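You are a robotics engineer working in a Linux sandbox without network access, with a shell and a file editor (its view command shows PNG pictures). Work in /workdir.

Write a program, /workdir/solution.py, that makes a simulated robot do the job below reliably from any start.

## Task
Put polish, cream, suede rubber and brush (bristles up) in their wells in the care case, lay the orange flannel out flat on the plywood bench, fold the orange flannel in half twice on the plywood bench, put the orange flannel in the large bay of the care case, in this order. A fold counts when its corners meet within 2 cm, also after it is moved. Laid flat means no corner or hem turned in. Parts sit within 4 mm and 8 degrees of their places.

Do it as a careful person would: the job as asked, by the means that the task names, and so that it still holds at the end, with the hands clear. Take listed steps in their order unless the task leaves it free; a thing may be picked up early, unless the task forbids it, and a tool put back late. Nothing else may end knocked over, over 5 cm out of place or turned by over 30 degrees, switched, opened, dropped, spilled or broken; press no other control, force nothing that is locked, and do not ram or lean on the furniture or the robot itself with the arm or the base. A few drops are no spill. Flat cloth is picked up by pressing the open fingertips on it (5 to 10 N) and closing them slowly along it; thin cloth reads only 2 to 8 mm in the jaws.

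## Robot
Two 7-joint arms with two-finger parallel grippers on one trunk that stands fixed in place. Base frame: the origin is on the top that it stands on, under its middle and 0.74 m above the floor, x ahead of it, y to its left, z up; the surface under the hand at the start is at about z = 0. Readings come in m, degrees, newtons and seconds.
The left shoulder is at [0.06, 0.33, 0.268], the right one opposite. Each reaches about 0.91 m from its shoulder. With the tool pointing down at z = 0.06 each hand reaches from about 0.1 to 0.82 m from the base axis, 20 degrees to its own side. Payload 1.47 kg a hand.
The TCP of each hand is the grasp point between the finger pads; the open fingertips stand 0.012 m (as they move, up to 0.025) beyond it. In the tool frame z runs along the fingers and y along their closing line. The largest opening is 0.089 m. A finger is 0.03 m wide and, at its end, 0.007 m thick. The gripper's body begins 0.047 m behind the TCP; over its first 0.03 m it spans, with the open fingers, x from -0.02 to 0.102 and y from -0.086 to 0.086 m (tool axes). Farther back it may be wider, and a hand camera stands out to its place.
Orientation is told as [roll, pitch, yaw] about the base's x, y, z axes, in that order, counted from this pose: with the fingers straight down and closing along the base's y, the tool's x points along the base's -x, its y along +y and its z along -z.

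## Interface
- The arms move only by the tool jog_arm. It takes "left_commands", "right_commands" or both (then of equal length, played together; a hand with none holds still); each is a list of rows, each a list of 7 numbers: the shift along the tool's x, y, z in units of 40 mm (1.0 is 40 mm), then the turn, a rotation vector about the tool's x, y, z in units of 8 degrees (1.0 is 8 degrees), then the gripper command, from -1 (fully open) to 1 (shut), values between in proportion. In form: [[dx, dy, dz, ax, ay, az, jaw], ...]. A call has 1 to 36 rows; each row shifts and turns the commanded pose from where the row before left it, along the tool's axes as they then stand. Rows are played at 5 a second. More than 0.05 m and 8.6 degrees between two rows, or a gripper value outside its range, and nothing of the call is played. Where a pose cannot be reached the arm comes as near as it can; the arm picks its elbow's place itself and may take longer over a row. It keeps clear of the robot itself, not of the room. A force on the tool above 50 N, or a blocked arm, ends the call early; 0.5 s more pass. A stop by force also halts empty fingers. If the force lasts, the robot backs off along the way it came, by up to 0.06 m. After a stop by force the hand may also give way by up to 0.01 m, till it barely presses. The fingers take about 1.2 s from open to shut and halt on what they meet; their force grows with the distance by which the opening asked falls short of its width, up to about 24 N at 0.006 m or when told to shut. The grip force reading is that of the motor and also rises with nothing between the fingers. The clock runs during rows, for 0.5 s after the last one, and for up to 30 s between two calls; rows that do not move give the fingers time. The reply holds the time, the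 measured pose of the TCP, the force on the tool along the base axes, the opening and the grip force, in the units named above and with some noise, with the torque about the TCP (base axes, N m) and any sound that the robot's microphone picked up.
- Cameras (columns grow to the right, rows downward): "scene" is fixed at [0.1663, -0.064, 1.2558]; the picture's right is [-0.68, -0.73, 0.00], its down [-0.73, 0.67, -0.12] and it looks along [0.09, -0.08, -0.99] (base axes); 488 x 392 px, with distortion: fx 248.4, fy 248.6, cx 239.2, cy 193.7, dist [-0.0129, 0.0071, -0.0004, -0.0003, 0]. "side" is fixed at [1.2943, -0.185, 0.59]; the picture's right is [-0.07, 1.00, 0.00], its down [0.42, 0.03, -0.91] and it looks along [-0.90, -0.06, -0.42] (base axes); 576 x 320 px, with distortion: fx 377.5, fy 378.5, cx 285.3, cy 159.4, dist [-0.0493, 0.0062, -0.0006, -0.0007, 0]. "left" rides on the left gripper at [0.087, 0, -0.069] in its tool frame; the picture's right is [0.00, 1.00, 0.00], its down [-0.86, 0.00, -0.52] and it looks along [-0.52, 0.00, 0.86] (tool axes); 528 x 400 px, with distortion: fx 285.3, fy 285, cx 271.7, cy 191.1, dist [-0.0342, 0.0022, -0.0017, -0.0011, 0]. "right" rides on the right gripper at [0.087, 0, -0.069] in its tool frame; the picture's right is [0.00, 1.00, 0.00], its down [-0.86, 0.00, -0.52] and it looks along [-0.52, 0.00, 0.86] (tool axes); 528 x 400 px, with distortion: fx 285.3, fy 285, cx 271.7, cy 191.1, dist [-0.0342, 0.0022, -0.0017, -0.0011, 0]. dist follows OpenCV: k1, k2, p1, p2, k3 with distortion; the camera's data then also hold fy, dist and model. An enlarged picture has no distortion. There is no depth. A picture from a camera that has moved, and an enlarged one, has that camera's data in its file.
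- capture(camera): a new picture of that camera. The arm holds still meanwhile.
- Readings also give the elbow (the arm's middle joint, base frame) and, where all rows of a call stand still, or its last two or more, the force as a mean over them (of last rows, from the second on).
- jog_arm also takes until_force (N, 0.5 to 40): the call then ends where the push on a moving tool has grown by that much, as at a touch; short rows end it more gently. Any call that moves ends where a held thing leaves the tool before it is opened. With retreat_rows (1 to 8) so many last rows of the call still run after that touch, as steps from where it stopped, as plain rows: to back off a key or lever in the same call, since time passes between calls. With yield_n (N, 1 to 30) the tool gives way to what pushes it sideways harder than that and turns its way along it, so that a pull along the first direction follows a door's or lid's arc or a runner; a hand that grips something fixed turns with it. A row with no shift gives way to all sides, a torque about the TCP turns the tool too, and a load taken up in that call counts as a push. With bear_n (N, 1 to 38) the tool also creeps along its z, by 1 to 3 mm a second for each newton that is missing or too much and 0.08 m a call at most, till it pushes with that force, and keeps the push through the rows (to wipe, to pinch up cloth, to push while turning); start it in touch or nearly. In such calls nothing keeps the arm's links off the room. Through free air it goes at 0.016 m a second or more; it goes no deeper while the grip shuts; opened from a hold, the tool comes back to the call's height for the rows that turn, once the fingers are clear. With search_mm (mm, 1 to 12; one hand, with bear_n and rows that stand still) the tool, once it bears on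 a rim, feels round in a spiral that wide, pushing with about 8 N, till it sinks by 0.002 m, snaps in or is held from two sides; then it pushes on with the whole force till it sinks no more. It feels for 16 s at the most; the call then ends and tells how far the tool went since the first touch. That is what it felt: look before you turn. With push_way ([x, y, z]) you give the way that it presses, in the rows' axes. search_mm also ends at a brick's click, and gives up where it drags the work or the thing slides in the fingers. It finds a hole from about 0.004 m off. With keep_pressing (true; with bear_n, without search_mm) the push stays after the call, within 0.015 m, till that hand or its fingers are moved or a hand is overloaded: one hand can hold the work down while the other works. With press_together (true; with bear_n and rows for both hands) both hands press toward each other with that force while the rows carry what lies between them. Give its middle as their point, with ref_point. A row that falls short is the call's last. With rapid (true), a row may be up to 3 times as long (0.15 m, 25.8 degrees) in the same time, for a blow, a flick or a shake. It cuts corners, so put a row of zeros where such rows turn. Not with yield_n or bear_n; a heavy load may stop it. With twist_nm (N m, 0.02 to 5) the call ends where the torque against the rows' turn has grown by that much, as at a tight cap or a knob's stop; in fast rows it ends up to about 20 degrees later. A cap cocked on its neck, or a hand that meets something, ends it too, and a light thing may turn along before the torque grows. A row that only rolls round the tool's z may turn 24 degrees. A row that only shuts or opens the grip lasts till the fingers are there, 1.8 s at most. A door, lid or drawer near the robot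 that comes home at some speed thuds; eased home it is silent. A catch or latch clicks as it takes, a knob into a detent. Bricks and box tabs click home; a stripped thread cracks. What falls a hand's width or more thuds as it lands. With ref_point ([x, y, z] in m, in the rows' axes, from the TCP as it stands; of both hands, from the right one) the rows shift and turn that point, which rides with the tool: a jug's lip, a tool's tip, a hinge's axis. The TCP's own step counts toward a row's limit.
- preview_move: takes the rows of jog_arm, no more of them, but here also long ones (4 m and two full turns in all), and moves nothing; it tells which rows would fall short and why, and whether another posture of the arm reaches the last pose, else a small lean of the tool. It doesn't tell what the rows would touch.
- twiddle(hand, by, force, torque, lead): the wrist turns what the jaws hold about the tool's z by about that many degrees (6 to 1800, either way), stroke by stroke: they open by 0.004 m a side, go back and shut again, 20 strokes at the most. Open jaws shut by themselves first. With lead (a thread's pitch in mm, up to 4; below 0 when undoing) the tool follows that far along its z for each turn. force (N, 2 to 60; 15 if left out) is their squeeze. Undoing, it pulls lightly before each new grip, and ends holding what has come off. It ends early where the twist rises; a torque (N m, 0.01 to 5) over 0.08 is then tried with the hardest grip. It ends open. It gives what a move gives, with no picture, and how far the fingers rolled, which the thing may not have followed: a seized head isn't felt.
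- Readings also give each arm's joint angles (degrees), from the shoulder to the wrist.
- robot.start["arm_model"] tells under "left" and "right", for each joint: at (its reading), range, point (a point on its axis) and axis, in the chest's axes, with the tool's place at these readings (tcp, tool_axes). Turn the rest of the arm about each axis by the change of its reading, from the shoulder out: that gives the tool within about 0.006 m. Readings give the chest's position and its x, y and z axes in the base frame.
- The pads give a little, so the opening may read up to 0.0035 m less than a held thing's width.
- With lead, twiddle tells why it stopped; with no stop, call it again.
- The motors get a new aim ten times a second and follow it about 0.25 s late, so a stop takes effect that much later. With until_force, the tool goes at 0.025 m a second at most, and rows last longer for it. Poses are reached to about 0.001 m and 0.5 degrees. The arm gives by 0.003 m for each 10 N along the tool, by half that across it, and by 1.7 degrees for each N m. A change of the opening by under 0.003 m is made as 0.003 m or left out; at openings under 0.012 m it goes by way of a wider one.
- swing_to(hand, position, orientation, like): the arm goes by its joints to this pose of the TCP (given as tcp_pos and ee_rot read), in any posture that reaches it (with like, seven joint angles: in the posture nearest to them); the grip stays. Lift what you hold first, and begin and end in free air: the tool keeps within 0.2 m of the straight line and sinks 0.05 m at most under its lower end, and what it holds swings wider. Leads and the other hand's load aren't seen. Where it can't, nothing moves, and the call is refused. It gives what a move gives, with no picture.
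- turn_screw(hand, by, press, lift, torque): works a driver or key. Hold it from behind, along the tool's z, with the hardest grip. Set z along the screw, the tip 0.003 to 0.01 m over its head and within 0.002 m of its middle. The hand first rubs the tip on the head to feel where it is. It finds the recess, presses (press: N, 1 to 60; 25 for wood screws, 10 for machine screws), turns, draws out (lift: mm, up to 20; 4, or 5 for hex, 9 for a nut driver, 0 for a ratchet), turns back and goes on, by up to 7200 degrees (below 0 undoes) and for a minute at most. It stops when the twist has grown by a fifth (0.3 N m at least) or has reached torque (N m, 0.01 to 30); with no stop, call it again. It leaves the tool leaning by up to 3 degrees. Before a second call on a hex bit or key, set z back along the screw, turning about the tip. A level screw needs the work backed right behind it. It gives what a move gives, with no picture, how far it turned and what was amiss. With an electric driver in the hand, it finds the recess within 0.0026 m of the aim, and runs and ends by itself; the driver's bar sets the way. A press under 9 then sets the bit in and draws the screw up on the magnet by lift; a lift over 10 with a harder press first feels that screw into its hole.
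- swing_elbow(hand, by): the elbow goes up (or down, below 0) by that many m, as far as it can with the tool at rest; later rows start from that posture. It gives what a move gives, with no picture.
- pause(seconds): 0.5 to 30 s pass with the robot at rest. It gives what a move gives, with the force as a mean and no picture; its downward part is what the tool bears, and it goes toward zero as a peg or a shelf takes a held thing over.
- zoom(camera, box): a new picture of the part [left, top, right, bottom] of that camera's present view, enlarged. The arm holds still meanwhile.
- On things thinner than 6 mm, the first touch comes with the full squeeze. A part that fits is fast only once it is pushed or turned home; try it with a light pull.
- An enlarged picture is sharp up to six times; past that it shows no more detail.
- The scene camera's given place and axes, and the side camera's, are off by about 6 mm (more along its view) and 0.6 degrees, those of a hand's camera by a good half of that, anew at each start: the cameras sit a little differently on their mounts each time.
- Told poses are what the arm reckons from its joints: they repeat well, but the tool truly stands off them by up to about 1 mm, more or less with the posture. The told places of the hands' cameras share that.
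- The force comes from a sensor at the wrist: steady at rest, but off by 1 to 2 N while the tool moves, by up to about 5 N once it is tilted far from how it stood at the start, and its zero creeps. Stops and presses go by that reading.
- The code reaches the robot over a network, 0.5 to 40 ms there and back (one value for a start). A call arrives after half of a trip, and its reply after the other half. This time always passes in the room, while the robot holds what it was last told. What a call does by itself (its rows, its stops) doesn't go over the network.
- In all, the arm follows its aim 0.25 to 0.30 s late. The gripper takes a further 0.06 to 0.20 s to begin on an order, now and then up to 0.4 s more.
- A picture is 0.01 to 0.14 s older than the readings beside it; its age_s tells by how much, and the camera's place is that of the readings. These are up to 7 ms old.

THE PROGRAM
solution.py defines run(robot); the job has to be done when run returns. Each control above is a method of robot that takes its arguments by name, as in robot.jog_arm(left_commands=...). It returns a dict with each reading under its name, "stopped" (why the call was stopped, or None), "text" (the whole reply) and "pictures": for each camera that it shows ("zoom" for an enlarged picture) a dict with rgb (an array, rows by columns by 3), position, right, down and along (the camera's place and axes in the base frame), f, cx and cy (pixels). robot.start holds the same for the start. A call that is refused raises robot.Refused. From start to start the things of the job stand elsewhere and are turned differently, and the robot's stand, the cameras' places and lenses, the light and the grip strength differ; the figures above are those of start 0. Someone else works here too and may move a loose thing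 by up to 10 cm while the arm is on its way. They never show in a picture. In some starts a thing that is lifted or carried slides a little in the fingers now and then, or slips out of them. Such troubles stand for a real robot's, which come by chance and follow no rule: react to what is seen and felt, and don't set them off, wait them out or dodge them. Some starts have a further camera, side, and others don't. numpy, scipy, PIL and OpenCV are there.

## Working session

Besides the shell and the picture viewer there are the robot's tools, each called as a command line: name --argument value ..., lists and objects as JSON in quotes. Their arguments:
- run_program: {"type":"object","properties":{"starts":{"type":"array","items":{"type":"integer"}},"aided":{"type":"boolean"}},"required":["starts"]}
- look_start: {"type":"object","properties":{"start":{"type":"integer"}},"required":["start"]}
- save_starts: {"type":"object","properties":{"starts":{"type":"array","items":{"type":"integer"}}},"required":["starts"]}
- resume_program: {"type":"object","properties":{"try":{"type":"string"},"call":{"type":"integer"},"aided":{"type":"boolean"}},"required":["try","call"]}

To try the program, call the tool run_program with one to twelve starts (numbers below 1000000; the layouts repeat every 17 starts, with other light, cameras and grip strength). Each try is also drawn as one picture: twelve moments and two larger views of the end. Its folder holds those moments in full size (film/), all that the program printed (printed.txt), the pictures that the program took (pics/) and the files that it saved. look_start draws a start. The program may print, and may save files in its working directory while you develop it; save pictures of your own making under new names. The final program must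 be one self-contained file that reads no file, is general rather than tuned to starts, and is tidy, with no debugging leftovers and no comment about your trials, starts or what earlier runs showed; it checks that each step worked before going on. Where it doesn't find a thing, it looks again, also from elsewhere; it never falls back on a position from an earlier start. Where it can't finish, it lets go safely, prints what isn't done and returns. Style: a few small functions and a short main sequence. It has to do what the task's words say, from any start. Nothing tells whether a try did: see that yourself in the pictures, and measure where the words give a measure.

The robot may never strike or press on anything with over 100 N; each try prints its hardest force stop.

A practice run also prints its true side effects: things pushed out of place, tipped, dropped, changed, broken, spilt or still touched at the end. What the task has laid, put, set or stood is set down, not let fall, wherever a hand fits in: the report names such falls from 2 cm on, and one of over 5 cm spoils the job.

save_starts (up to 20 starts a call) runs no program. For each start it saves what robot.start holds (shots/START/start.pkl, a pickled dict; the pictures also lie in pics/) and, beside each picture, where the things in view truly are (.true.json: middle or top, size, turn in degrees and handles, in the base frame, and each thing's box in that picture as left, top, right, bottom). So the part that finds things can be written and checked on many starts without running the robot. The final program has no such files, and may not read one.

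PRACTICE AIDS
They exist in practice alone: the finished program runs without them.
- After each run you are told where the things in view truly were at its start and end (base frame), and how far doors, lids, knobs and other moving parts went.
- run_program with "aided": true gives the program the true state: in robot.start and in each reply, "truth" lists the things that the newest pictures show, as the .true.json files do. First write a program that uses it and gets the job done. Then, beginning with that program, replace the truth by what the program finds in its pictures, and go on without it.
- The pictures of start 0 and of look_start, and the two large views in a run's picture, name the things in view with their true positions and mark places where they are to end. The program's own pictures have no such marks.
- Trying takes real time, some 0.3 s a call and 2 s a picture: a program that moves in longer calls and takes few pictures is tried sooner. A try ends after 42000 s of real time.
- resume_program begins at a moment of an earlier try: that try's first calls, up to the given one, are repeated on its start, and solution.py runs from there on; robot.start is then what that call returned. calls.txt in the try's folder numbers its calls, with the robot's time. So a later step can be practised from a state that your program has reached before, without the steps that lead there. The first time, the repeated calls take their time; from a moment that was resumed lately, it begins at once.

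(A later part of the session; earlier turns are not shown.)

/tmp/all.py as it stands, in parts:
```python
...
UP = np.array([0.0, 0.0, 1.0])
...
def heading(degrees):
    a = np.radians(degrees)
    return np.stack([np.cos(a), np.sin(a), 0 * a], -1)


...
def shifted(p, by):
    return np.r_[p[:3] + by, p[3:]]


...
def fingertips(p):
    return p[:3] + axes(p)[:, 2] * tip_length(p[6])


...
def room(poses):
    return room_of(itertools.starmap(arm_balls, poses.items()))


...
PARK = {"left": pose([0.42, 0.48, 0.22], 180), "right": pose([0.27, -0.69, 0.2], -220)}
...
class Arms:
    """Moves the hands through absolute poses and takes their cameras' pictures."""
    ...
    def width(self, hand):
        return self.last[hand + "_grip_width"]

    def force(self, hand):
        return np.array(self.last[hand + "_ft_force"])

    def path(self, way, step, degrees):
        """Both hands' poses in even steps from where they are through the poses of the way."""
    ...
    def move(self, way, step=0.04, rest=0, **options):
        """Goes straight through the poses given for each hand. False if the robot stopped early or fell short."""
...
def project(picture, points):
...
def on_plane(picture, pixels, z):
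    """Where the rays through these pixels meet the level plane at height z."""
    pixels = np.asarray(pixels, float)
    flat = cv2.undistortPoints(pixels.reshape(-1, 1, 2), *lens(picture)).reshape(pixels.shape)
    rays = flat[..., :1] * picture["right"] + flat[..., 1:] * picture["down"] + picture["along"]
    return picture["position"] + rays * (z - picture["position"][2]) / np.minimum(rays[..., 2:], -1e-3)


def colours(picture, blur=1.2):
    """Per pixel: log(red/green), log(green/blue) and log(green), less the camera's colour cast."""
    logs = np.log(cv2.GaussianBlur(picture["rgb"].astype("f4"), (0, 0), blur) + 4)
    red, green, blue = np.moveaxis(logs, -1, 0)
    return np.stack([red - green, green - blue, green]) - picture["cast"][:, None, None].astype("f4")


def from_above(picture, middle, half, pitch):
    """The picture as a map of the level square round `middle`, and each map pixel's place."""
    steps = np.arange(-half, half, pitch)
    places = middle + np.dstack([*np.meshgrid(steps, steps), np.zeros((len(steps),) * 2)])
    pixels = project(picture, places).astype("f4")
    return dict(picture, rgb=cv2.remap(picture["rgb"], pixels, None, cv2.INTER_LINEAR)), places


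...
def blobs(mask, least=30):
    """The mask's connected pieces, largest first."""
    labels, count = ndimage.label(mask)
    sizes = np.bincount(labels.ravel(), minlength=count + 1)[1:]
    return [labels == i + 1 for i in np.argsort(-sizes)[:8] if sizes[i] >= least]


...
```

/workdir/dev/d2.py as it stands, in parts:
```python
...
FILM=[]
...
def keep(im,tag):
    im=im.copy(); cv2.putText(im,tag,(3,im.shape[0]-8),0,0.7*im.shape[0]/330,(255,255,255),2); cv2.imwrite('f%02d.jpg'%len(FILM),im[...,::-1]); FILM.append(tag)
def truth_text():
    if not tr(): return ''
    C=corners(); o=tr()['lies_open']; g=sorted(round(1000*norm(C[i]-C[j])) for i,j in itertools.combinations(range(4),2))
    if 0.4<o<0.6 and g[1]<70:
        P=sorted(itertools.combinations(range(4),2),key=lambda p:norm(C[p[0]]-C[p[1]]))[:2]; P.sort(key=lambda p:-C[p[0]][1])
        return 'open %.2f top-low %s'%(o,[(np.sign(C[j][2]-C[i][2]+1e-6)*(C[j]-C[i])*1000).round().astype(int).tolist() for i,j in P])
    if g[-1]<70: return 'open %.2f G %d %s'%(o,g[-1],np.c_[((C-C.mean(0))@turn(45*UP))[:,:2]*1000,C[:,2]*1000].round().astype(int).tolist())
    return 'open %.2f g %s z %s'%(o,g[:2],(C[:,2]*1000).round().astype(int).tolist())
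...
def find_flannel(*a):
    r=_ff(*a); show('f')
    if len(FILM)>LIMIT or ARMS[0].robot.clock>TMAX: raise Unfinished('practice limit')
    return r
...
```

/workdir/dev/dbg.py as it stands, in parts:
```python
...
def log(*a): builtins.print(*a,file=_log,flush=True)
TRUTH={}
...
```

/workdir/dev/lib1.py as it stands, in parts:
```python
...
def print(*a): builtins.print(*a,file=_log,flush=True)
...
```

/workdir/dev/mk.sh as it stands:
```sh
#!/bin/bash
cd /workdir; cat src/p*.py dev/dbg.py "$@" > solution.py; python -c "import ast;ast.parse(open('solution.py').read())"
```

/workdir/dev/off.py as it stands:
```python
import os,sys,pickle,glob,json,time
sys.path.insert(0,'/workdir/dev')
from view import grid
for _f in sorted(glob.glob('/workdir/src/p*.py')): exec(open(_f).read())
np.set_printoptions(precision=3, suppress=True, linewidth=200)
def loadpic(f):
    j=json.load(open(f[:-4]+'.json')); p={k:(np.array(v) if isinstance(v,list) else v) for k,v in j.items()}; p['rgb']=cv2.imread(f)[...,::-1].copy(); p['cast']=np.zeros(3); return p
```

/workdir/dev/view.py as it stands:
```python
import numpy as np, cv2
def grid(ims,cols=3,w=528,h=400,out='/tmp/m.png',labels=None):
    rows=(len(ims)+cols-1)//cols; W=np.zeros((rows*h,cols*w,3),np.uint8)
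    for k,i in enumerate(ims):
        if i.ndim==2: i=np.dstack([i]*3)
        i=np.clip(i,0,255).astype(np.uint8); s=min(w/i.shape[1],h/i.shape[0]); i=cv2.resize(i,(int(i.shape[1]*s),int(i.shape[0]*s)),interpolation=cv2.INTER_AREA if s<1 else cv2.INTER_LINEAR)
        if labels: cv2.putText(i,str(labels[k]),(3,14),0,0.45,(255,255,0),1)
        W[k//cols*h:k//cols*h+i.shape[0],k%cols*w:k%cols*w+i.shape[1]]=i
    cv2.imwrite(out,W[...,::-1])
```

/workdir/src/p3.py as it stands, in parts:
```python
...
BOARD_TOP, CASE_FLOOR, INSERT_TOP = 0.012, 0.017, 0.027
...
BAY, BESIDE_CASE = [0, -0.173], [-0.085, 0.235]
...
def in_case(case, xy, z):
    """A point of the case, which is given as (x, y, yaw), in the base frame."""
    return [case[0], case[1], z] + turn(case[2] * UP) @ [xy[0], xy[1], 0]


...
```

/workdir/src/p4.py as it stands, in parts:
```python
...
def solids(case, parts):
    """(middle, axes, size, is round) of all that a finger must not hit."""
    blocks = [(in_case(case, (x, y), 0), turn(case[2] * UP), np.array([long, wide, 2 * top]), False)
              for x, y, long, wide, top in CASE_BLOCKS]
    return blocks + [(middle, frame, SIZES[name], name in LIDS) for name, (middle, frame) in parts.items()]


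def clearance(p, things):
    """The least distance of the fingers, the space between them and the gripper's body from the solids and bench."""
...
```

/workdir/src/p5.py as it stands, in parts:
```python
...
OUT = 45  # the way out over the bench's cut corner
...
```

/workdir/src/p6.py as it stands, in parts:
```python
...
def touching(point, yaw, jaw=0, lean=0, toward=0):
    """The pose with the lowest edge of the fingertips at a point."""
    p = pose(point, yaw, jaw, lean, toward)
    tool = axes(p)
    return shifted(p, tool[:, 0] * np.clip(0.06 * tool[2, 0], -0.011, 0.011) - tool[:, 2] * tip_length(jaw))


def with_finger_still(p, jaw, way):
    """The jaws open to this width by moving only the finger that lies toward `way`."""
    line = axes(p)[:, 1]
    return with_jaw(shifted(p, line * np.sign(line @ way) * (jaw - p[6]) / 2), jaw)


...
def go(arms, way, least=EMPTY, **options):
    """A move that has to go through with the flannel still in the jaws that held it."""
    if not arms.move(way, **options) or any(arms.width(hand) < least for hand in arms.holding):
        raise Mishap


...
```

```bash
cd /workdir; cut -c1-220 $(ls -d runs/*/ | tail -1)log.txt; cat dev/r5.py dev/r6.py
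```

```text
measure_part t=168 ('brush', ([0.247, -0.17, 0.028], 0, [-0.5, 0.0, 0.0, 0]))
measure_part t=193 ('polish', ([0.206, -0.33, 0.021], 22, [-0.3, 0.2, -0.1, 21]))
approach t=201 left [0.21, -0.33, 0.05, 18.81, -18.82, 32.47] [ 52. -46.  35.] of 5
still_there t=201 True
pick t=206 (True, 0.054)
  release at [ 0.4394 -0.2136  0.0531] [1.6 1.1 0.7] 0.054
measure_part t=227 ('polish', ([0.431, -0.223, 0.03], 0, [0.1, 0.6, -0.5, 0]))
approach t=243 left [0.43, -0.22, 0.05, 272.64, 0.0, -0.0] [270.   0.  -0.] of 20
still_there t=243 True
pick t=248 (True, 0.0536)
case_still_at t=250 (np.True_, np.True_)
  release at [ 0.5034 -0.0926  0.0567] [-0.1  0.4  0.5] 0.0536
measure_part t=263 ('polish', ([0.504, -0.093, 0.03], 0, [0.6, -0.4, -0.5, 0]))
TMAX=3000
TIP_OVER=0.036
def slide_to_edge2(arms, site, flannel, folds, way):
    for _ in range(5):
        if not has_shape(flannel, folds, True):
            break
        way += wrap(flannel.yaw + 45 - way, 90)
        hem, far = (Tip(flannel.middle + norm(flannel.size) / 2 * heading(w), w) for w in (way, way + 180))
        aim = site.edge + TIP_OVER * heading(OUT)
        off, spin = (hem.at - aim) @ turn(OUT * UP), wrap(OUT - hem.into)
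        log('  off',(off*1000).round(),round(spin,1))
        if (np.abs(off[:2]) < [0.0035, 0.02]).all() and abs(spin) < 5:
            return hem, far
        goal = aim - turn(spin * UP) @ (hem.at - flannel.middle) - 0.025 * (abs(spin) > 90) * heading(OUT)
        if not drag(arms, {"left": (flannel.middle, goal)}, [flannel.yaw, flannel.yaw + 90], 0.07, spin):
            break
        flannel, way = find_flannel(arms, site.case, goal), OUT
    raise Mishap
def peek(arms,tag,half=0.16):
    cam='side' if 'side' in arms.robot.start['pictures'] or SIDECAM else 'scene'
    p=arms.robot.capture(camera=cam)['pictures'][cam] if not PK else PK[0]
    PK[:]=[p]; at=fingertips(arms.at['left']); at[2]=max(0.04,at[2]/2); q=project(p,at); d=(at-p['position'])@p['along']; r=p['f']*half/d; H,W=p['rgb'].shape[:2]
    z=arms.robot.zoom(camera=cam,box=[int(max(0,q[0]-r*1.3)),int(max(0,q[1]-r)),int(min(W,q[0]+r*1.3)),int(min(H,q[1]+r))])['pictures']['zoom']
    keep(z['rgb'],'%d %s'%(len(FILM),tag)); log('#%d'%(len(FILM)-1),tag,truth_text())
PK=[]; SIDECAM=True
def put_in_bay(arms, site, flannel):
    as_folded = norm(flannel.middle - site.edge) > 0.14
    hem, far = slide_to_edge2(arms, site, flannel, 2, OUT + 135 * as_folded)
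    depth = grip_faces(arms, site, hem, 0.003)
    case = find_case(arms, site.case, ["right"])
    arms.travel({})
    body, onward = norm(hem.at - far.at) - depth, heading(case[2] + 45)
    end = in_case(case, BAY, CASE_FLOOR) + ((body - depth) / 2 - 0.012) * onward
    way = [touching(hem.at - (depth + back) * heading(OUT) + z * UP, OUT + 90, 0, lean, OUT + 180)
           for back, z, lean in ((0.005, 0.03, 35), (0.04, 0.11, 10), (0.11, 0.25, 0))]
    way += [touching(end + y * onward + z * UP + 0.0012 * out * heading(135), case[2] + 135, 0, 30, case[2] + 225 + out) for y, z, out in (
        (0.05 - body, body + 0.05, 10), (0.025 - body, body + 0.012, 10),
        (0.04 - body, body - 0.018, 10), (-0.03, 0.055, 0), (0, 0.008, 0))]
    log([round(room({'left':p}),3) for p in way], clearance(way[-1],solids(case,{})))
    go(arms, {"left": way[:3]}, step=0.012)
    go(arms, {"left": way[3:4]}, step=0.015, rest=4); peek(arms,'over'); log(tr(),fingertips(arms.at['left']),in_case(case,BAY,0))
    go(arms, {"left": way[4:6]}, step=0.01, until_force=10); peek(arms,'touch',0.13); log(tr())
    go(arms, {"left": way[6:7]}, step=0.01, until_force=10); peek(arms,'low',0.08)
    go(arms, {"left": way[7:]}, step=0.01, rest=2, until_force=10)
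    arms.holding.clear()
    arms.move({"left": with_finger_still(way[-1], 0.016, -onward)}, rest=2)
    arms.move({"left": [shifted(arms.at["left"], y * onward + z * UP) for y, z in ((0.02, 0.02), (0.035, 0.06))]},
              step=0.008)
def run(robot):
    arms,site=resumed(robot)
    f=find_flannel(arms,site.case,site.edge - 0.19 * heading(OUT))
    try: put_in_bay(arms,site,f)
    except Mishap: log('MISHAP',traceback.format_exc()[-400:]); return
    find_flannel(arms,site.case,in_case(site.case,BAY,0))
TMAX=3000
def peek(arms,tag,half=0.16):
    cam='side'
    p=arms.robot.capture(camera=cam)['pictures'][cam] if not PK else PK[0]
    PK[:]=[p]; at=fingertips(arms.at['left']); at[2]=max(0.03,at[2]/2); q=project(p,at); d=(at-p['position'])@p['along']; r=p['f']*half/d; H,W=p['rgb'].shape[:2]
    z=arms.robot.zoom(camera=cam,box=[int(max(0,q[0]-r*1.3)),int(max(0,q[1]-r)),int(min(W,q[0]+r*1.3)),int(min(H,q[1]+r))])['pictures']['zoom']
    keep(z['rgb'],'%d %s'%(len(FILM),tag)); log('#%d'%(len(FILM)-1),tag,((corners()-fingertips(arms.at['left'])*[1,1,0])@turn(45*UP)*1000).round().astype(int).tolist())
PK=[]
def fold_again(arms, site, flannel):
    hem, far = slide_to_edge(arms, site, flannel, 1, OUT + wrap(flannel.yaw - OUT, 180))
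    hem, far = (Tip(end.at + LOOSE_SIDE * heading(end.into + way), end.into) for end, way in ((hem, 90), (far, -90)))
    depth = grip_faces(arms, site, hem, 0.0019)
    start, end = hem.at - depth * heading(hem.into), far.at - (depth + CREEP) * heading(far.into)
    facing = [hem.into + part * wrap(far.into + 180 - hem.into) for part in FLIP[:, 0]]
    W=[touching(start + part * (end - start) + z * UP, way + 90, 0, lean, way + 180) for (part, z, lean), way in zip(FLIP, facing)]
    for a,b in ((0,3),(3,4),(4,5),(5,9)):
        go(arms, {"left": W[a:b]}, step=0.012); peek(arms,'flip',0.08)
    pin(arms, far.into)
    unpin(arms, far.into)
def run(robot):
    arms,site=resumed(robot)
    try:
        fold_again(arms,site,find_flannel(arms,site.case,site.edge - 0.125 * heading(OUT)))
        f=find_flannel(arms,site.case,site.edge - 0.19 * heading(OUT))
        if BAYTOO: put_in_bay(arms,site,f); find_flannel(arms,site.case,in_case(site.case,BAY,0))
    except Mishap: log('MISHAP',traceback.format_exc()[-400:]); return
BAYTOO=0
```

```bash
cd /workdir; cp -r src bak/src_090; python - <<'P'
exec(open('/workdir/dev/off.py').read())
ims=[];L=[]
for s in (100,101,103,105,106,107,108,109,110,111):
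    P=sorted(glob.glob('/workdir/runs/088_start%d/pics/*.png'%s),key=lambda f:int(f.split('/')[-1].split('_')[0]))
    got=[]
    for f in P[::-1][:8]:
        p=loadpic(f); c=on_plane(p,np.array(p['rgb'].shape[1::-1])/2,0.01); col=colours(p); m=(col[0]>0.4)&(col[1]>0.5); h,w=m.shape
        if m[h//2-20:h//2+20,w//2-20:w//2+20].mean()>0.8:
            b=blobs(m)[0]; c=on_plane(p,np.argwhere(b).mean(0)[::-1],0.02 if not got else 0.003)
            got.append(from_above(p,c,0.125,0.00075)[0]['rgb'][::-1])
        if len(got)==2: break
    ims+=got[::-1]; L+=[s,s]
grid(ims,6,300,300,labels=L)
P
```

```text
(no output)
```

View /tmp/m.png

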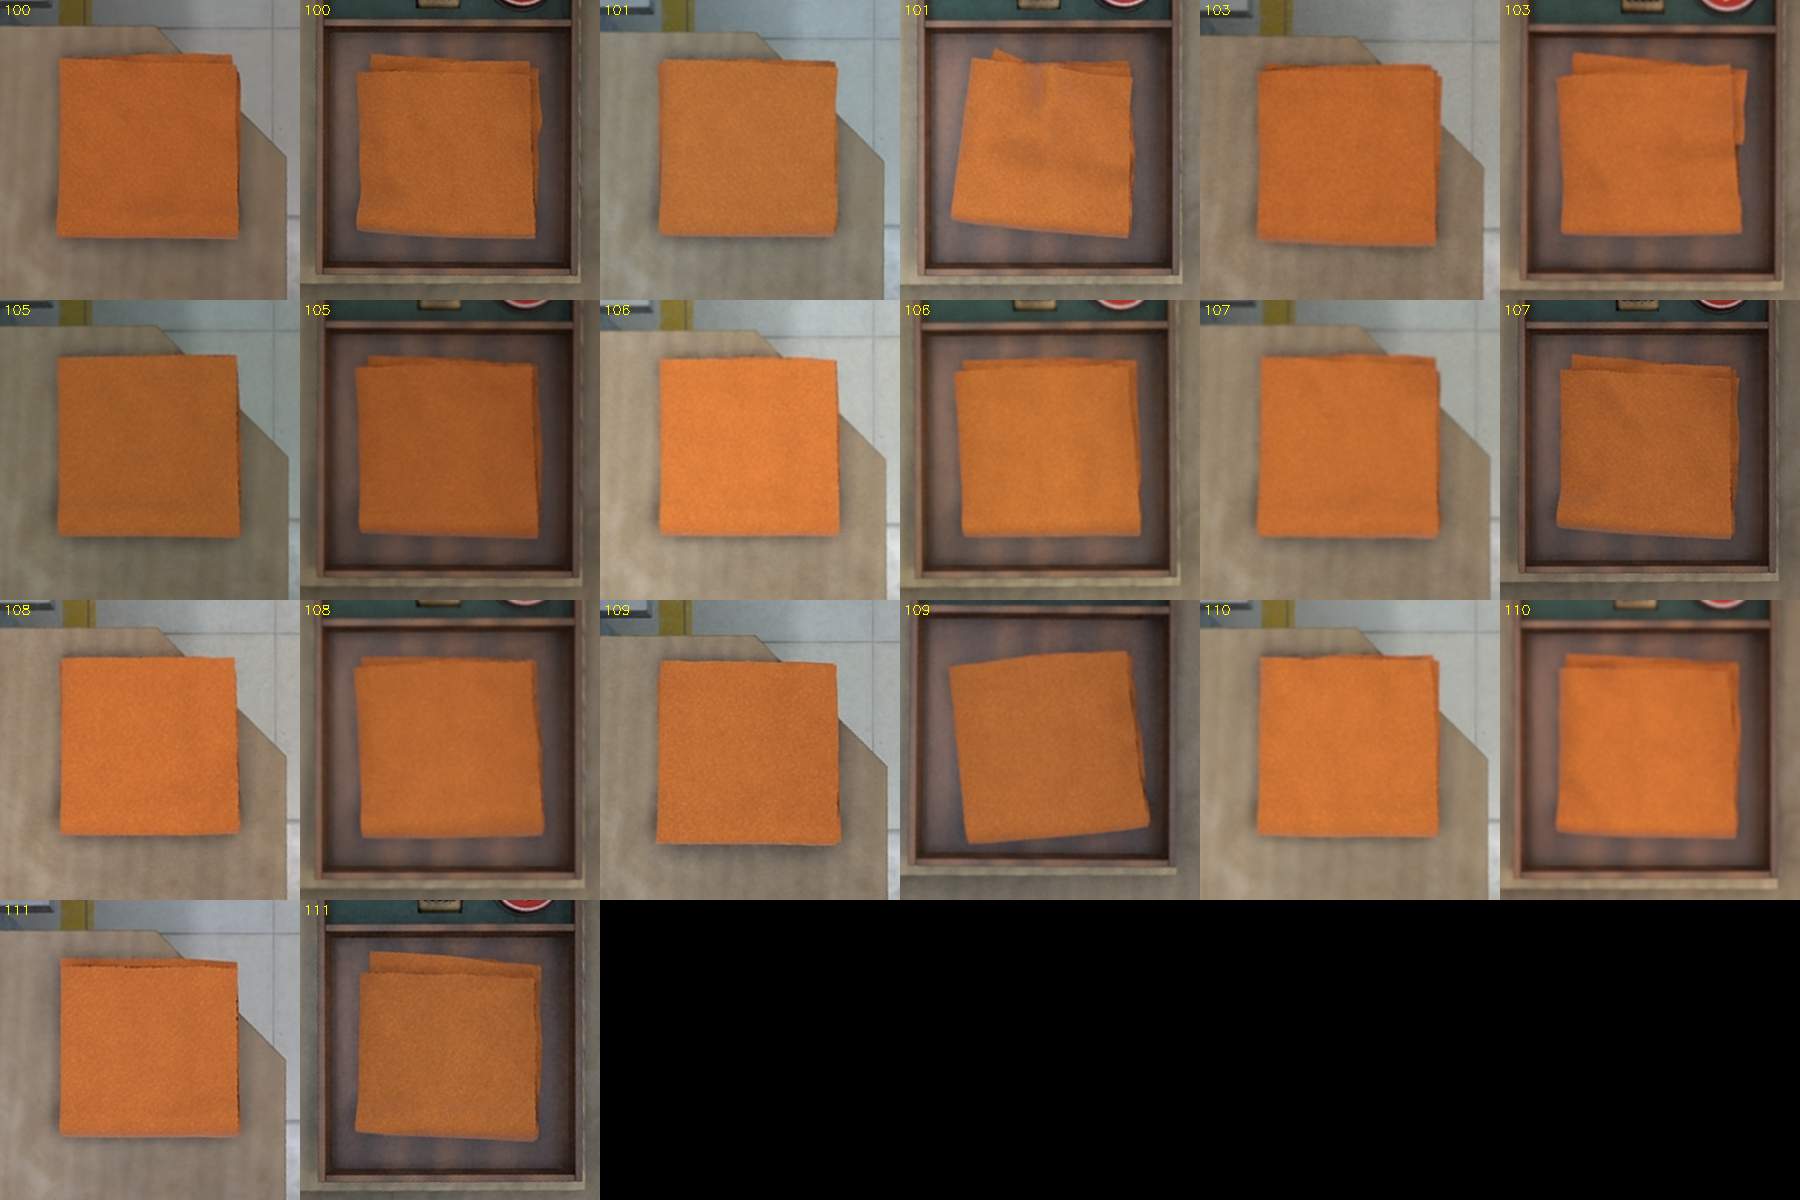

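```bash
cd /workdir; for r in runs/08[1-7]_*; do echo $r $(ls $r/*.jpg | wc -l); grep -h "^#" $r/log.txt | tail -2 | cut -c1-170; done; python - <<'P'
import sys,glob; sys.path.insert(0,'dev')
from view import *
F=[]
for r in ('081','082','083','084'):
    F+=sorted(glob.glob('runs/%s_*/f[0-9]*.jpg'%r))[-4:]
grid([cv2.imread(f)[...,::-1] for f in F],4,430,330,labels=[f[5:9] for f in F])
P
```

```text
runs/081_start83 8
#6 down open 0.24 G 8 [[-1, 4, 58], [-1, -1, 53], [1, 1, 55], [1, -4, 55]]
#7 f t946 [150, 147] dent 8 r3 s24 [2] open 0.27 G 17 [[2, 5, 22], [-10, -2, 27], [5, 0, 18], [3, -2, 19]]
runs/082_start83 8
#6 open open 0.25 G 10 [[3, 4, 52], [-4, -2, 49], [0, 1, 46], [1, -3, 49]]
#7 f t945 [149, 147] dent 7 r3 s24 [2] open 0.26 G 15 [[2, 4, 22], [-8, -3, 27], [4, 1, 18], [2, -2, 19]]
runs/083_start83 7
#5 low open 0.23 G 9 [[1, 4, 96], [-2, -1, 93], [1, 1, 92], [0, -4, 92]]
#6 f t944 [148, 147] dent 7 r3 s24 [2] open 0.26 G 13 [[2, 4, 22], [-7, -1, 27], [3, 0, 18], [2, -3, 19]]
runs/084_start85 6
#4 flip [[-18, 60, 11], [-10, -1, 4], [-15, 49, 38], [-19, 60, 3]]
#5 f t672 [181, 171] dent 33 r13 s30 [] open 0.31 G 54 [[19, -2, 2], [-22, -25, 1], [-17, 29, 1], [20, -2, 1]]
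runs/085_start85 10
#8 f t730 [153, 152] dent 10 r17 s25 [2] open 0.25 G 13 [[-2, -2, 0], [5, 4, 4], [1, 2, 7], [-4, -4, -1]]
#9 f t789 [150, 149] dent 15 r7 s24 [] open 0.26 G 9 [[-1, 0, 27], [2, 2, 32], [-2, -1, 34], [1, -1, 25]]
runs/086_start85 6
#4 flip [[-19, 51, 4], [-8, 48, 36], [4, 43, 42], [-17, 51, 3]]
#5 f t670 [154, 152] dent 5 r8 s26 [2] open 0.27 G 14 [[4, 0, 2], [-4, 2, 5], [-6, -4, 6], [6, 1, 1]]
runs/087_start85 9
#7 f t711 [152, 152] dent 6 r3 s26 [2] open 0.26 G 10 [[-2, 0, -3], [3, -1, 2], [1, 3, 4], [-2, -2, -4]]
#8 f t769 [151, 147] dent 7 r4 s25 [2] open 0.27 G 13 [[1, -1, 21], [-1, 1, 24], [-4, 4, 26], [4, -4, 19]]
```

View /tmp/m.png

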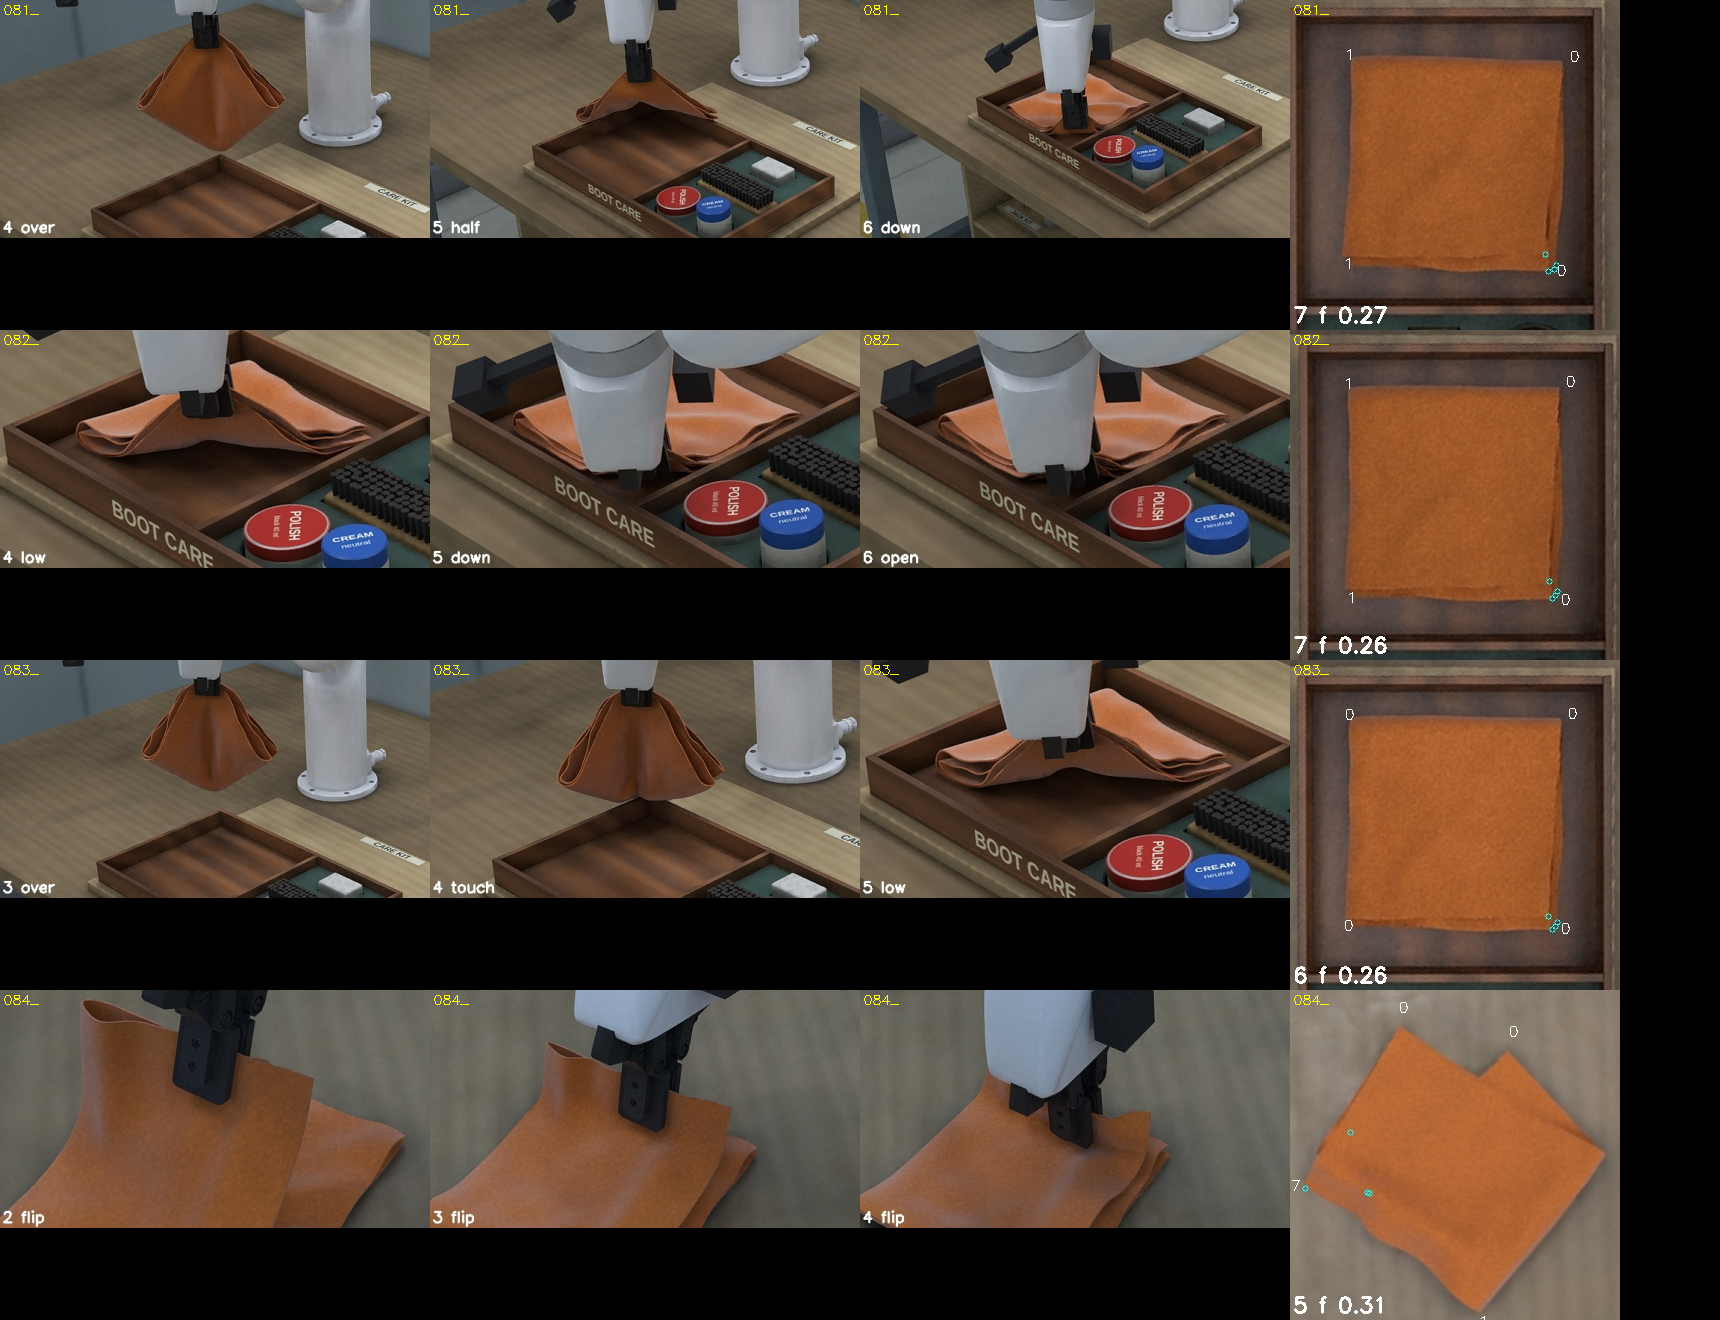

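```bash
cd /workdir; for r in 081_start83 082_start83 085_start85 087_start85; do echo == $r; python - <<P
s=open('runs/$r/solution.py').read(); i=s.rindex('    body, onward = '); print(s[i:s.index('arms.holding.clear()',i)])
P
done; python - <<'P'
import sys,glob; sys.path.insert(0,'dev')
from view import *
F=[]
for r in ('085','087'):
    F+=sorted(glob.glob('runs/%s_*/f[0-9]*.jpg'%r))[-2:]
grid([cv2.imread(f)[...,::-1] for f in F],4,330,330,labels=[f[5:9] for f in F])
P
```

```text
== 081_start83
    body, onward = norm(hem.at - far.at) - depth, heading(case[2] + 45)
    end = in_case(case, BAY, CASE_FLOOR) + ((body - depth) / 2 - 0.012) * onward
    way = [touching(hem.at - (depth + back) * heading(OUT) + z * UP, OUT + 90, 0, lean, OUT + 180)
           for back, z, lean in ((0.005, 0.03, 35), (0.04, 0.11, 10), (0.11, 0.25, 0))]
    way += [upright(end + y * onward + z * UP, case[2] + 135) for y, z in (
        (0.05, body + 0.06), (0.03 - body, body + 0.04), (-0.006 - body, body + 0.012),
        (0.023 - body, body - 0.018), (-0.03, 0.04), (0, 0.012))]
    go(arms, {"left": way[:3]}, step=0.012); peek(arms,'up')
    go(arms, {"left": way[3:6]}, step=0.015, rest=4); peek(arms,'over')
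    go(arms, {"left": [way[6],(way[6]+way[7])/2]}, step=0.01, until_force=10); peek(arms,'half')
    go(arms, {"left": way[7:]}, step=0.01, rest=2, until_force=10); peek(arms,'down')
    
== 082_start83
    body, onward = norm(hem.at - far.at) - depth, heading(case[2] + 45)
    end = in_case(case, BAY, CASE_FLOOR) + ((body - depth) / 2 - 0.012) * onward
    way = [touching(hem.at - (depth + back) * heading(OUT) + z * UP, OUT + 90, 0, lean, OUT + 180)
           for back, z, lean in ((0.005, 0.03, 35), (0.04, 0.11, 10), (0.11, 0.25, 0))]
    way += [touching(end + y * onward + z * UP, case[2] + 135, 0, lean, case[2] + 225) for y, z, lean in (
        (0.05, body + 0.06, 0), (0.03 - body, body + 0.04, 10), (-0.006 - body, body + 0.012, 10),
        (0.023 - body, body - 0.018, 10), (-0.03, 0.055, 25), (0, 0.008, 30))]
    log([round(room({'left':p}),3) for p in way], clearance(way[-1],solids(case,{})))
    go(arms, {"left": way[:3]}, step=0.012)
    go(arms, {"left": way[3:6]}, step=0.015, rest=4); peek(arms,'over')
    go(arms, {"left": way[6:8]}, step=0.01, until_force=10); peek(arms,'low',0.08)
    go(arms, {"left": way[8:]}, step=0.01, rest=2, until_force=10); peek(arms,'down',0.08)
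    
== 085_start85
    body, onward = norm(tip.at - far.at) - depth, heading(case[2] + 45)
    end = in_case(case, BAY, CASE_FLOOR) + ((body - depth) / 2 - 0.011) * onward
    way = [touching(tip.at - (depth + back) * heading(OUT) + z * UP, OUT + 90, 0, lean, OUT + 180)
           for back, z, lean in ((0.005, 0.03, 35), (0.04, 0.11, 10), (0.11, 0.25, 0))]
    way += [trailing(end + ahead * onward + z * UP, case[2] + 135) for ahead, z in (
        (0.07 - body, body + 0.05), (0.05 - body, body + 0.005), (0.07 - body, body - 0.025), (-0.03, 0.055),
        (0, 0.008))]
    go(arms, {"left": way[:3]}, step=0.012)
    go(arms, {"left": way[3:5]}, step=0.015, rest=4)
    go(arms, {"left": way[5:]}, step=0.01, rest=2, until_force=10)
    
== 087_start85
    body, onward = norm(tip.at - far.at) - depth, heading(case[2] + 45)
    end = in_case(case, BAY, CASE_FLOOR) + ((body - depth) / 2 - 0.011) * onward
    way = [touching(tip.at - (depth + back) * heading(OUT) + z * UP, OUT + 90, 0, lean, OUT + 180)
           for back, z, lean in ((0.005, 0.03, 35), (0.04, 0.11, 10), (0.11, 0.25, 0))]
    way += [trailing(end + ahead * onward + z * UP, case[2] + 135) for ahead, z in (
        (0.07 - body, body + 0.05), (0.05 - body, body + 0.005), (0.07 - body, body - 0.025), (-0.03, 0.055),
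        (0, 0.008))]
    go(arms, {"left": way[:3]}, step=0.012)
    go(arms, {"left": way[3:5]}, step=0.015, rest=4)
    go(arms, {"left": way[5:]}, step=0.01, rest=2, until_force=10)
    
```

View /tmp/m.png

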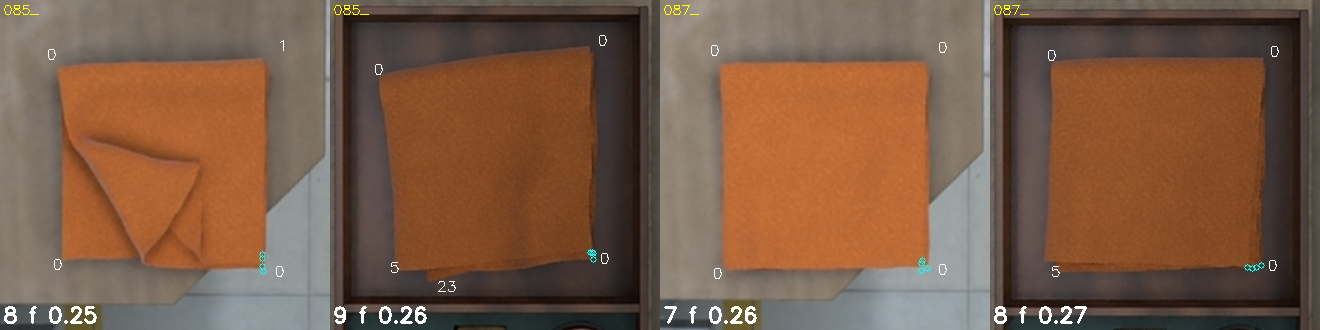

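```bash
cd /workdir; for s in 100 101 103 107 111; do echo $s; tail -32 runs/088_start$s/calls.txt | awk '{printf "%s:%s:%s ",$1,$2,$4}'; echo; done; cat > /tmp/a.py <<'P'
exec(open('/workdir/dev/off.py').read())
body,depth=0.181,0.031
for cx in (0.392,0.442):
  for cy in (-0.06,-0.11):
    case=np.array([cx,cy,0]); onward=heading(45); end=in_case(case,BAY,CASE_FLOOR)+((body-depth)/2-0.011)*onward
    for a,z in ((0.05-body,body+0.005),(0.025-body,body+0.012),(-body,body+0.012),(-0.03,0.055),(0,0.008),(0,0.03)):
        print(cx,cy,'%.3f %.3f'%(a,z),[next((o for o in range(0,90,3) if room({'right':PARK['right'],'left':touching(end+a*onward+z*UP,135,0,lean,225+o)})>0.01),None) for lean in (0,10,20,30,40,50,60)],[round(1000*clearance(touching(end+a*onward+z*UP,135,0,lean,225),solids(case,{}))) for lean in (30,40,50,60)])
P
python /tmp/a.py
```

```text
100
439:729.4:swing_to 440:729.4:preview_move 441:730.1:jog_arm 442:730.1:zoom 443:732.4:swing_to 444:732.4:preview_move 445:733.6:jog_arm 446:733.7:preview_move 447:735.8:jog_arm 448:737.3:jog_arm 449:740.5:jog_arm 450:743.7:swing_to 451:743.8:preview_move 452:745.0:jog_arm 453:745.0:zoom 454:748.5:swing_to 455:754.1:jog_arm 456:755.6:pause 457:763.5:jog_arm 458:766.5:jog_arm 459:776.5:jog_arm 460:777.6:jog_arm 461:780.2:jog_arm 462:781.1:jog_arm 463:783.8:swing_to 464:783.8:preview_move 465:785.1:jog_arm 466:785.1:zoom 467:787.4:swing_to 468:790.8:swing_to 469:790.9:zoom 470:794.6:swing_to 
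101
385:601.4:swing_to 386:601.5:preview_move 387:602.8:jog_arm 388:602.8:zoom 389:605.4:swing_to 390:605.4:preview_move 391:606.7:jog_arm 392:606.7:preview_move 393:608.7:jog_arm 394:610.3:jog_arm 395:613.5:jog_arm 396:616.8:swing_to 397:616.9:preview_move 398:618.2:jog_arm 399:618.2:zoom 400:621.6:swing_to 401:627.2:jog_arm 402:628.8:pause 403:636.5:jog_arm 404:639.5:jog_arm 405:649.4:jog_arm 406:650.6:jog_arm 407:653.2:jog_arm 408:654.0:jog_arm 409:656.2:swing_to 410:656.2:preview_move 411:657.5:jog_arm 412:657.6:zoom 413:660.5:swing_to 414:663.5:swing_to 415:663.5:zoom 416:666.9:swing_to 
103
874:1582.7:swing_to 875:1582.7:preview_move 876:1584.0:jog_arm 877:1584.0:zoom 878:1588.4:swing_to 879:1588.4:preview_move 880:1589.7:jog_arm 881:1589.7:preview_move 882:1591.7:jog_arm 883:1593.2:jog_arm 884:1596.4:jog_arm 885:1599.6:swing_to 886:1599.6:preview_move 887:1600.9:jog_arm 888:1600.9:zoom 889:1604.4:swing_to 890:1610.0:jog_arm 891:1611.5:pause 892:1619.2:jog_arm 893:1622.2:jog_arm 894:1632.2:jog_arm 895:1633.3:jog_arm 896:1635.9:jog_arm 897:1636.8:jog_arm 898:1638.8:swing_to 899:1638.8:preview_move 900:1640.1:jog_arm 901:1640.1:zoom 902:1642.6:swing_to 903:1646.2:swing_to 904:1646.2:zoom 905:1650.1:swing_to 
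107
448:748.0:preview_move 449:749.3:jog_arm 450:749.3:zoom 451:751.5:swing_to 452:751.5:preview_move 453:752.8:jog_arm 454:752.8:preview_move 455:754.8:jog_arm 456:756.3:jog_arm 457:759.4:jog_arm 458:762.7:swing_to 459:762.7:preview_move 460:764.0:jog_arm 461:764.0:zoom 462:767.5:swing_to 463:773.3:jog_arm 464:774.8:pause 465:782.5:jog_arm 466:785.5:jog_arm 467:795.7:jog_arm 468:796.9:jog_arm 469:798.4:pause 470:800.9:jog_arm 471:801.7:jog_arm 472:803.5:swing_to 473:803.6:preview_move 474:804.8:jog_arm 475:804.8:zoom 476:807.9:swing_to 477:811.3:swing_to 478:811.3:zoom 479:815.2:swing_to 
111
551:987.7:swing_to 552:987.7:preview_move 553:988.4:jog_arm 554:988.4:zoom 555:990.6:swing_to 556:990.6:preview_move 557:991.8:jog_arm 558:991.8:preview_move 559:993.8:jog_arm 560:995.3:jog_arm 561:998.4:jog_arm 562:1001.6:swing_to 563:1001.6:preview_move 564:1002.9:jog_arm 565:1002.9:zoom 566:1006.2:swing_to 567:1011.8:jog_arm 568:1013.3:pause 569:1021.0:jog_arm 570:1024.0:jog_arm 571:1033.9:jog_arm 572:1035.0:jog_arm 573:1037.5:jog_arm 574:1039.1:jog_arm 575:1041.0:swing_to 576:1041.0:preview_move 577:1042.3:jog_arm 578:1042.3:zoom 579:1045.2:swing_to 580:1048.6:swing_to 581:1048.6:zoom 582:1052.3:swing_to 
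0.392 -0.06 -0.131 0.186 [None, 0, 0, 0, 0, 0, 0] [163, 162, 161, 155]
0.392 -0.06 -0.156 0.193 [None, 0, 0, 0, 0, 0, 0] [166, 165, 164, 163]
0.392 -0.06 -0.181 0.193 [None, 3, 0, 0, 0, 0, 0] [165, 164, 163, 159]
0.392 -0.06 -0.030 0.055 [0, 0, 0, 0, 0, 0, 0] [52, 35, 19, 9]
0.392 -0.06 0.000 0.008 [0, 0, 0, 0, 0, 0, 0] [5, 4, 1, -5]
0.392 -0.06 0.000 0.030 [0, 0, 0, 0, 0, 0, 0] [26, 12, 7, 5]
0.392 -0.11 -0.131 0.186 [None, None, 9, 0, 0, 0, 0] [163, 162, 161, 155]
0.392 -0.11 -0.156 0.193 [None, None, 18, 3, 0, 0, 0] [166, 165, 164, 163]
0.392 -0.11 -0.181 0.193 [None, None, 24, 6, 0, 0, 0] [165, 164, 163, 159]
0.392 -0.11 -0.030 0.055 [0, 0, 0, 0, 0, 0, 0] [52, 35, 19, 9]
0.392 -0.11 0.000 0.008 [0, 0, 0, 0, 0, 0, 0] [5, 4, 1, -5]
0.392 -0.11 0.000 0.030 [0, 0, 0, 0, 0, 0, 0] [26, 12, 7, 5]
0.442 -0.06 -0.131 0.186 [None, 15, 0, 0, 0, 0, 0] [163, 162, 161, 155]
0.442 -0.06 -0.156 0.193 [None, 30, 3, 0, 0, 0, 0] [166, 165, 164, 163]
0.442 -0.06 -0.181 0.193 [None, 51, 6, 0, 0, 0, 0] [165, 164, 163, 159]
0.442 -0.06 -0.030 0.055 [0, 0, 0, 0, 0, 0, 0] [52, 35, 19, 9]
0.442 -0.06 0.000 0.008 [0, 0, 0, 0, 0, 0, 0] [5, 4, 1, -5]
0.442 -0.06 0.000 0.030 [0, 0, 0, 0, 0, 0, 0] [26, 12, 7, 5]
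0.442 -0.11 -0.131 0.186 [None, None, 36, 15, 9, 3, 3] [163, 162, 161, 155]
0.442 -0.11 -0.156 0.193 [None, None, 42, 18, 9, 6, 3] [166, 165, 164, 163]
0.442 -0.11 -0.181 0.193 [None, None, 54, 21, 12, 6, 3] [165, 164, 163, 159]
0.442 -0.11 -0.030 0.055 [None, 9, 0, 0, 0, 3, 6] [52, 35, 19, 9]
0.442 -0.11 0.000 0.008 [None, 0, 0, 0, 3, 6, 9] [5, 4, 1, -5]
0.442 -0.11 0.000 0.030 [None, 0, 0, 0, 3, 6, 6] [26, 12, 7, 5]
```

```bash
cd /workdir; ls runs/088_start107/pics | head -8; cat > dev/r8.py <<'P'
TMAX=3000
PK=[]
def peek(arms,tag,half=0.16):
    p=arms.robot.capture(camera=CAM)['pictures'][CAM] if not PK else PK[0]
    PK[:]=[p]; at=fingertips(arms.at['left']); at[2]=max(0.04,at[2]-0.09); q=project(p,at); d=(at-p['position'])@p['along']; r=p['f']*half/d; H,W=p['rgb'].shape[:2]
    z=arms.robot.zoom(camera=CAM,box=[int(max(0,q[0]-r*1.3)),int(max(0,q[1]-r)),int(min(W,q[0]+r*1.3)),int(min(H,q[1]+r))])['pictures']['zoom']
    keep(z['rgb'],'%d %s'%(len(FILM),tag)); log('#%d'%(len(FILM)-1),tag,truth_text(),arms.force('left'),arms.width('left'),fingertips(arms.at['left']),arms.last['stopped'])
def run(robot):
    arms=Arms(robot); arms.at['left'][6]=0; arms.holding.add('left')
    PK[:]=[arms.robot.capture(camera=CAM)['pictures'][CAM]]
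    c=np.array(TRUTH['wooden care case']['centre']); case=np.array([c[0],c[1]+0.1,0]); log(case,truth_text())
    p=arms.at['left']; held=fingertips(p)*[1,1,0]
    try: lay(arms,case,held,0.184,0.031)
    except Mishap: log('MISHAP',traceback.format_exc()[-400:])
    peek(arms,'end',0.08)
    find_flannel(arms,case,in_case(case,BAY,0))
P
cat > dev/e.py <<'P'
CAM='side'
def trailing(point, yaw, lean):
    poses = [touching(point, yaw, 0, lean, yaw + 90 + outward) for outward in range(0, 60, 3)]
    return next((p for p in poses if room({"left": p}) > 0.01), poses[-1])
def lay(arms,case,held,body,depth):
    onward=heading(case[2] + 45)
    end = in_case(case, BAY, CASE_FLOOR) + ((body - depth) / 2 - 0.011) * onward
    way = [touching(held - back * heading(OUT) + z * UP, OUT + 90, 0, lean, OUT + 180)
           for back, z, lean in ((0.005, 0.03, 35), (0.04, 0.11, 10), (0.11, 0.25, 0))]
    way += [trailing(end + ahead * onward + z * UP, case[2] + 135, lean) for ahead, z, lean in (
        (0.05 - body, body + 0.05, 30), (0.02 - body, body + 0.012, 30), (0.035 - body, body - 0.018, 30), (-0.03, 0.06, 45),
        (0.005, 0.014, 48))]
    go(arms, {"left": way[:3]}, step=0.012); log('short',arms.at['left']-way[2],room({'left':way[2]})); peek(arms,'up')
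    go(arms, {"left": way[3:5]}, step=0.015, rest=4); peek(arms,'over')
    go(arms, {"left": way[5:]}, step=0.01, rest=2, until_force=10); peek(arms,'down',0.08); log(arms.at['left']-way[-1])
    arms.holding.clear()
    arms.move({"left": with_finger_still(way[-1], 0.016, -onward)}, rest=2); peek(arms,'open',0.08)
    arms.move({"left": [shifted(arms.at["left"], ahead * onward + z * UP)
                        for ahead, z in ((0.025, 0.018), (0.045, 0.06))]}, step=0.008)
P
dev/mk.sh dev/d2.py dev/r8.py dev/e.py
```

```text
000_left.json
000_left.png
000_right.json
000_right.png
000_scene.json
000_scene.png
000_side.json
000_side.png
```

resume_program --try "088_start107" --call 462 --aided true

```text
start 107: the program crashed; ended at 768 s after 1 calls; force stops 0; side effects: care flannel is still touched; picture: runs/091_start107/film.png
truly, at the start (base frame, m): red polish tin middle [0.222, -0.315, 0.025], turned 90.0 degrees; blue cream jar middle [0.188, -0.003, 0.033], turned -89.0 degrees; shoe brush middle [0.222, -0.195, 0.028], turned 90.0 degrees; grey suede rubber middle [0.152, -0.08, 0.02], turned -146.0 degrees; orange flannel middle [0.249, 0.14, 0.021], its own corners [[0.339, 0.163, 0.001], [0.253, 0.209, 0.002], [0.144, 0.153, 0.001], [0.285, 0.056, 0.004]], 27% lying open; plywood bench top [0.152, -0.21, 0.0], turned 90.0 degrees; large bay of the care case top [0.392, -0.232, 0.017], turned 90.0 degrees; wooden care case middle [0.392, -0.16, 0.027], turned 90.0 degrees; care kit board middle [0.337, -0.16, 0.006], turned 90.0 degrees
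truly, at the end (base frame, m): red polish tin middle [0.452, -0.092, 0.03], turned 106.0 degrees; blue cream jar middle [0.451, -0.025, 0.038], turned -90.0 degrees; shoe brush middle [0.385, -0.061, 0.033], turned 90.0 degrees; grey suede rubber middle [0.322, -0.061, 0.029], turned -90.0 degrees; orange flannel middle [0.441, 0.363, 0.005], its own corners [[0.504, 0.43, 0.027], [0.509, 0.42, 0.021], [0.505, 0.425, 0.021], [0.506, 0.423, 0.025]], 26% lying open; plywood bench top [0.152, -0.21, 0.0], turned 90.0 degrees; large bay of the care case top [0.392, -0.233, 0.017], turned 90.0 degrees
truly, parts that move: far heel margin turns from 0 (shut) to 80 (open) degrees: 74.5 at the start, 74.5 to 74.5 on the way, 74.5 at the end
Traceback (most recent call last):
  File "solution.py", line 1750, in run
    c=np.array(TRUTH['wooden care case']['centre']); case=np.array([c[0],c[1]+0.1,0]); log(case,truth_text())
               ~~~~~^^^^^^^^^^^^^^^^^^^^
KeyError: 'wooden care case'
```

```bash
cd /workdir; R=$(ls -d runs/*/ | tail -1); cut -c1-260 ${R}log.txt; cat > dev/mm.py <<'P'
import sys,glob; sys.path.insert(0,'/workdir/dev')
from view import *
F=sorted(glob.glob(sorted(glob.glob('/workdir/runs/*/'))[-1]+'f[0-9]*.jpg'))
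grid([cv2.imread(f)[...,::-1] for f in F],3,520,300)
P
python dev/mm.py
```

```text
Traceback (most recent call last):
  File "/workdir/dev/mm.py", line 4, in <module>
    grid([cv2.imread(f)[...,::-1] for f in F],3,520,300)
    ~~~~^^^^^^^^^^^^^^^^^^^^^^^^^^^^^^^^^^^^^^^^^^^^^^^^
  File "/workdir/dev/view.py", line 9, in grid
    cv2.imwrite(out,W[...,::-1])
    ~~~~~~~~~~~^^^^^^^^^^^^^^^^^
cv2.error: OpenCV(4.12.0) /io/opencv/modules/imgcodecs/src/loadsave.cpp:1146: error: (-215:Assertion failed) !_img.empty() in function 'imwrite'
```

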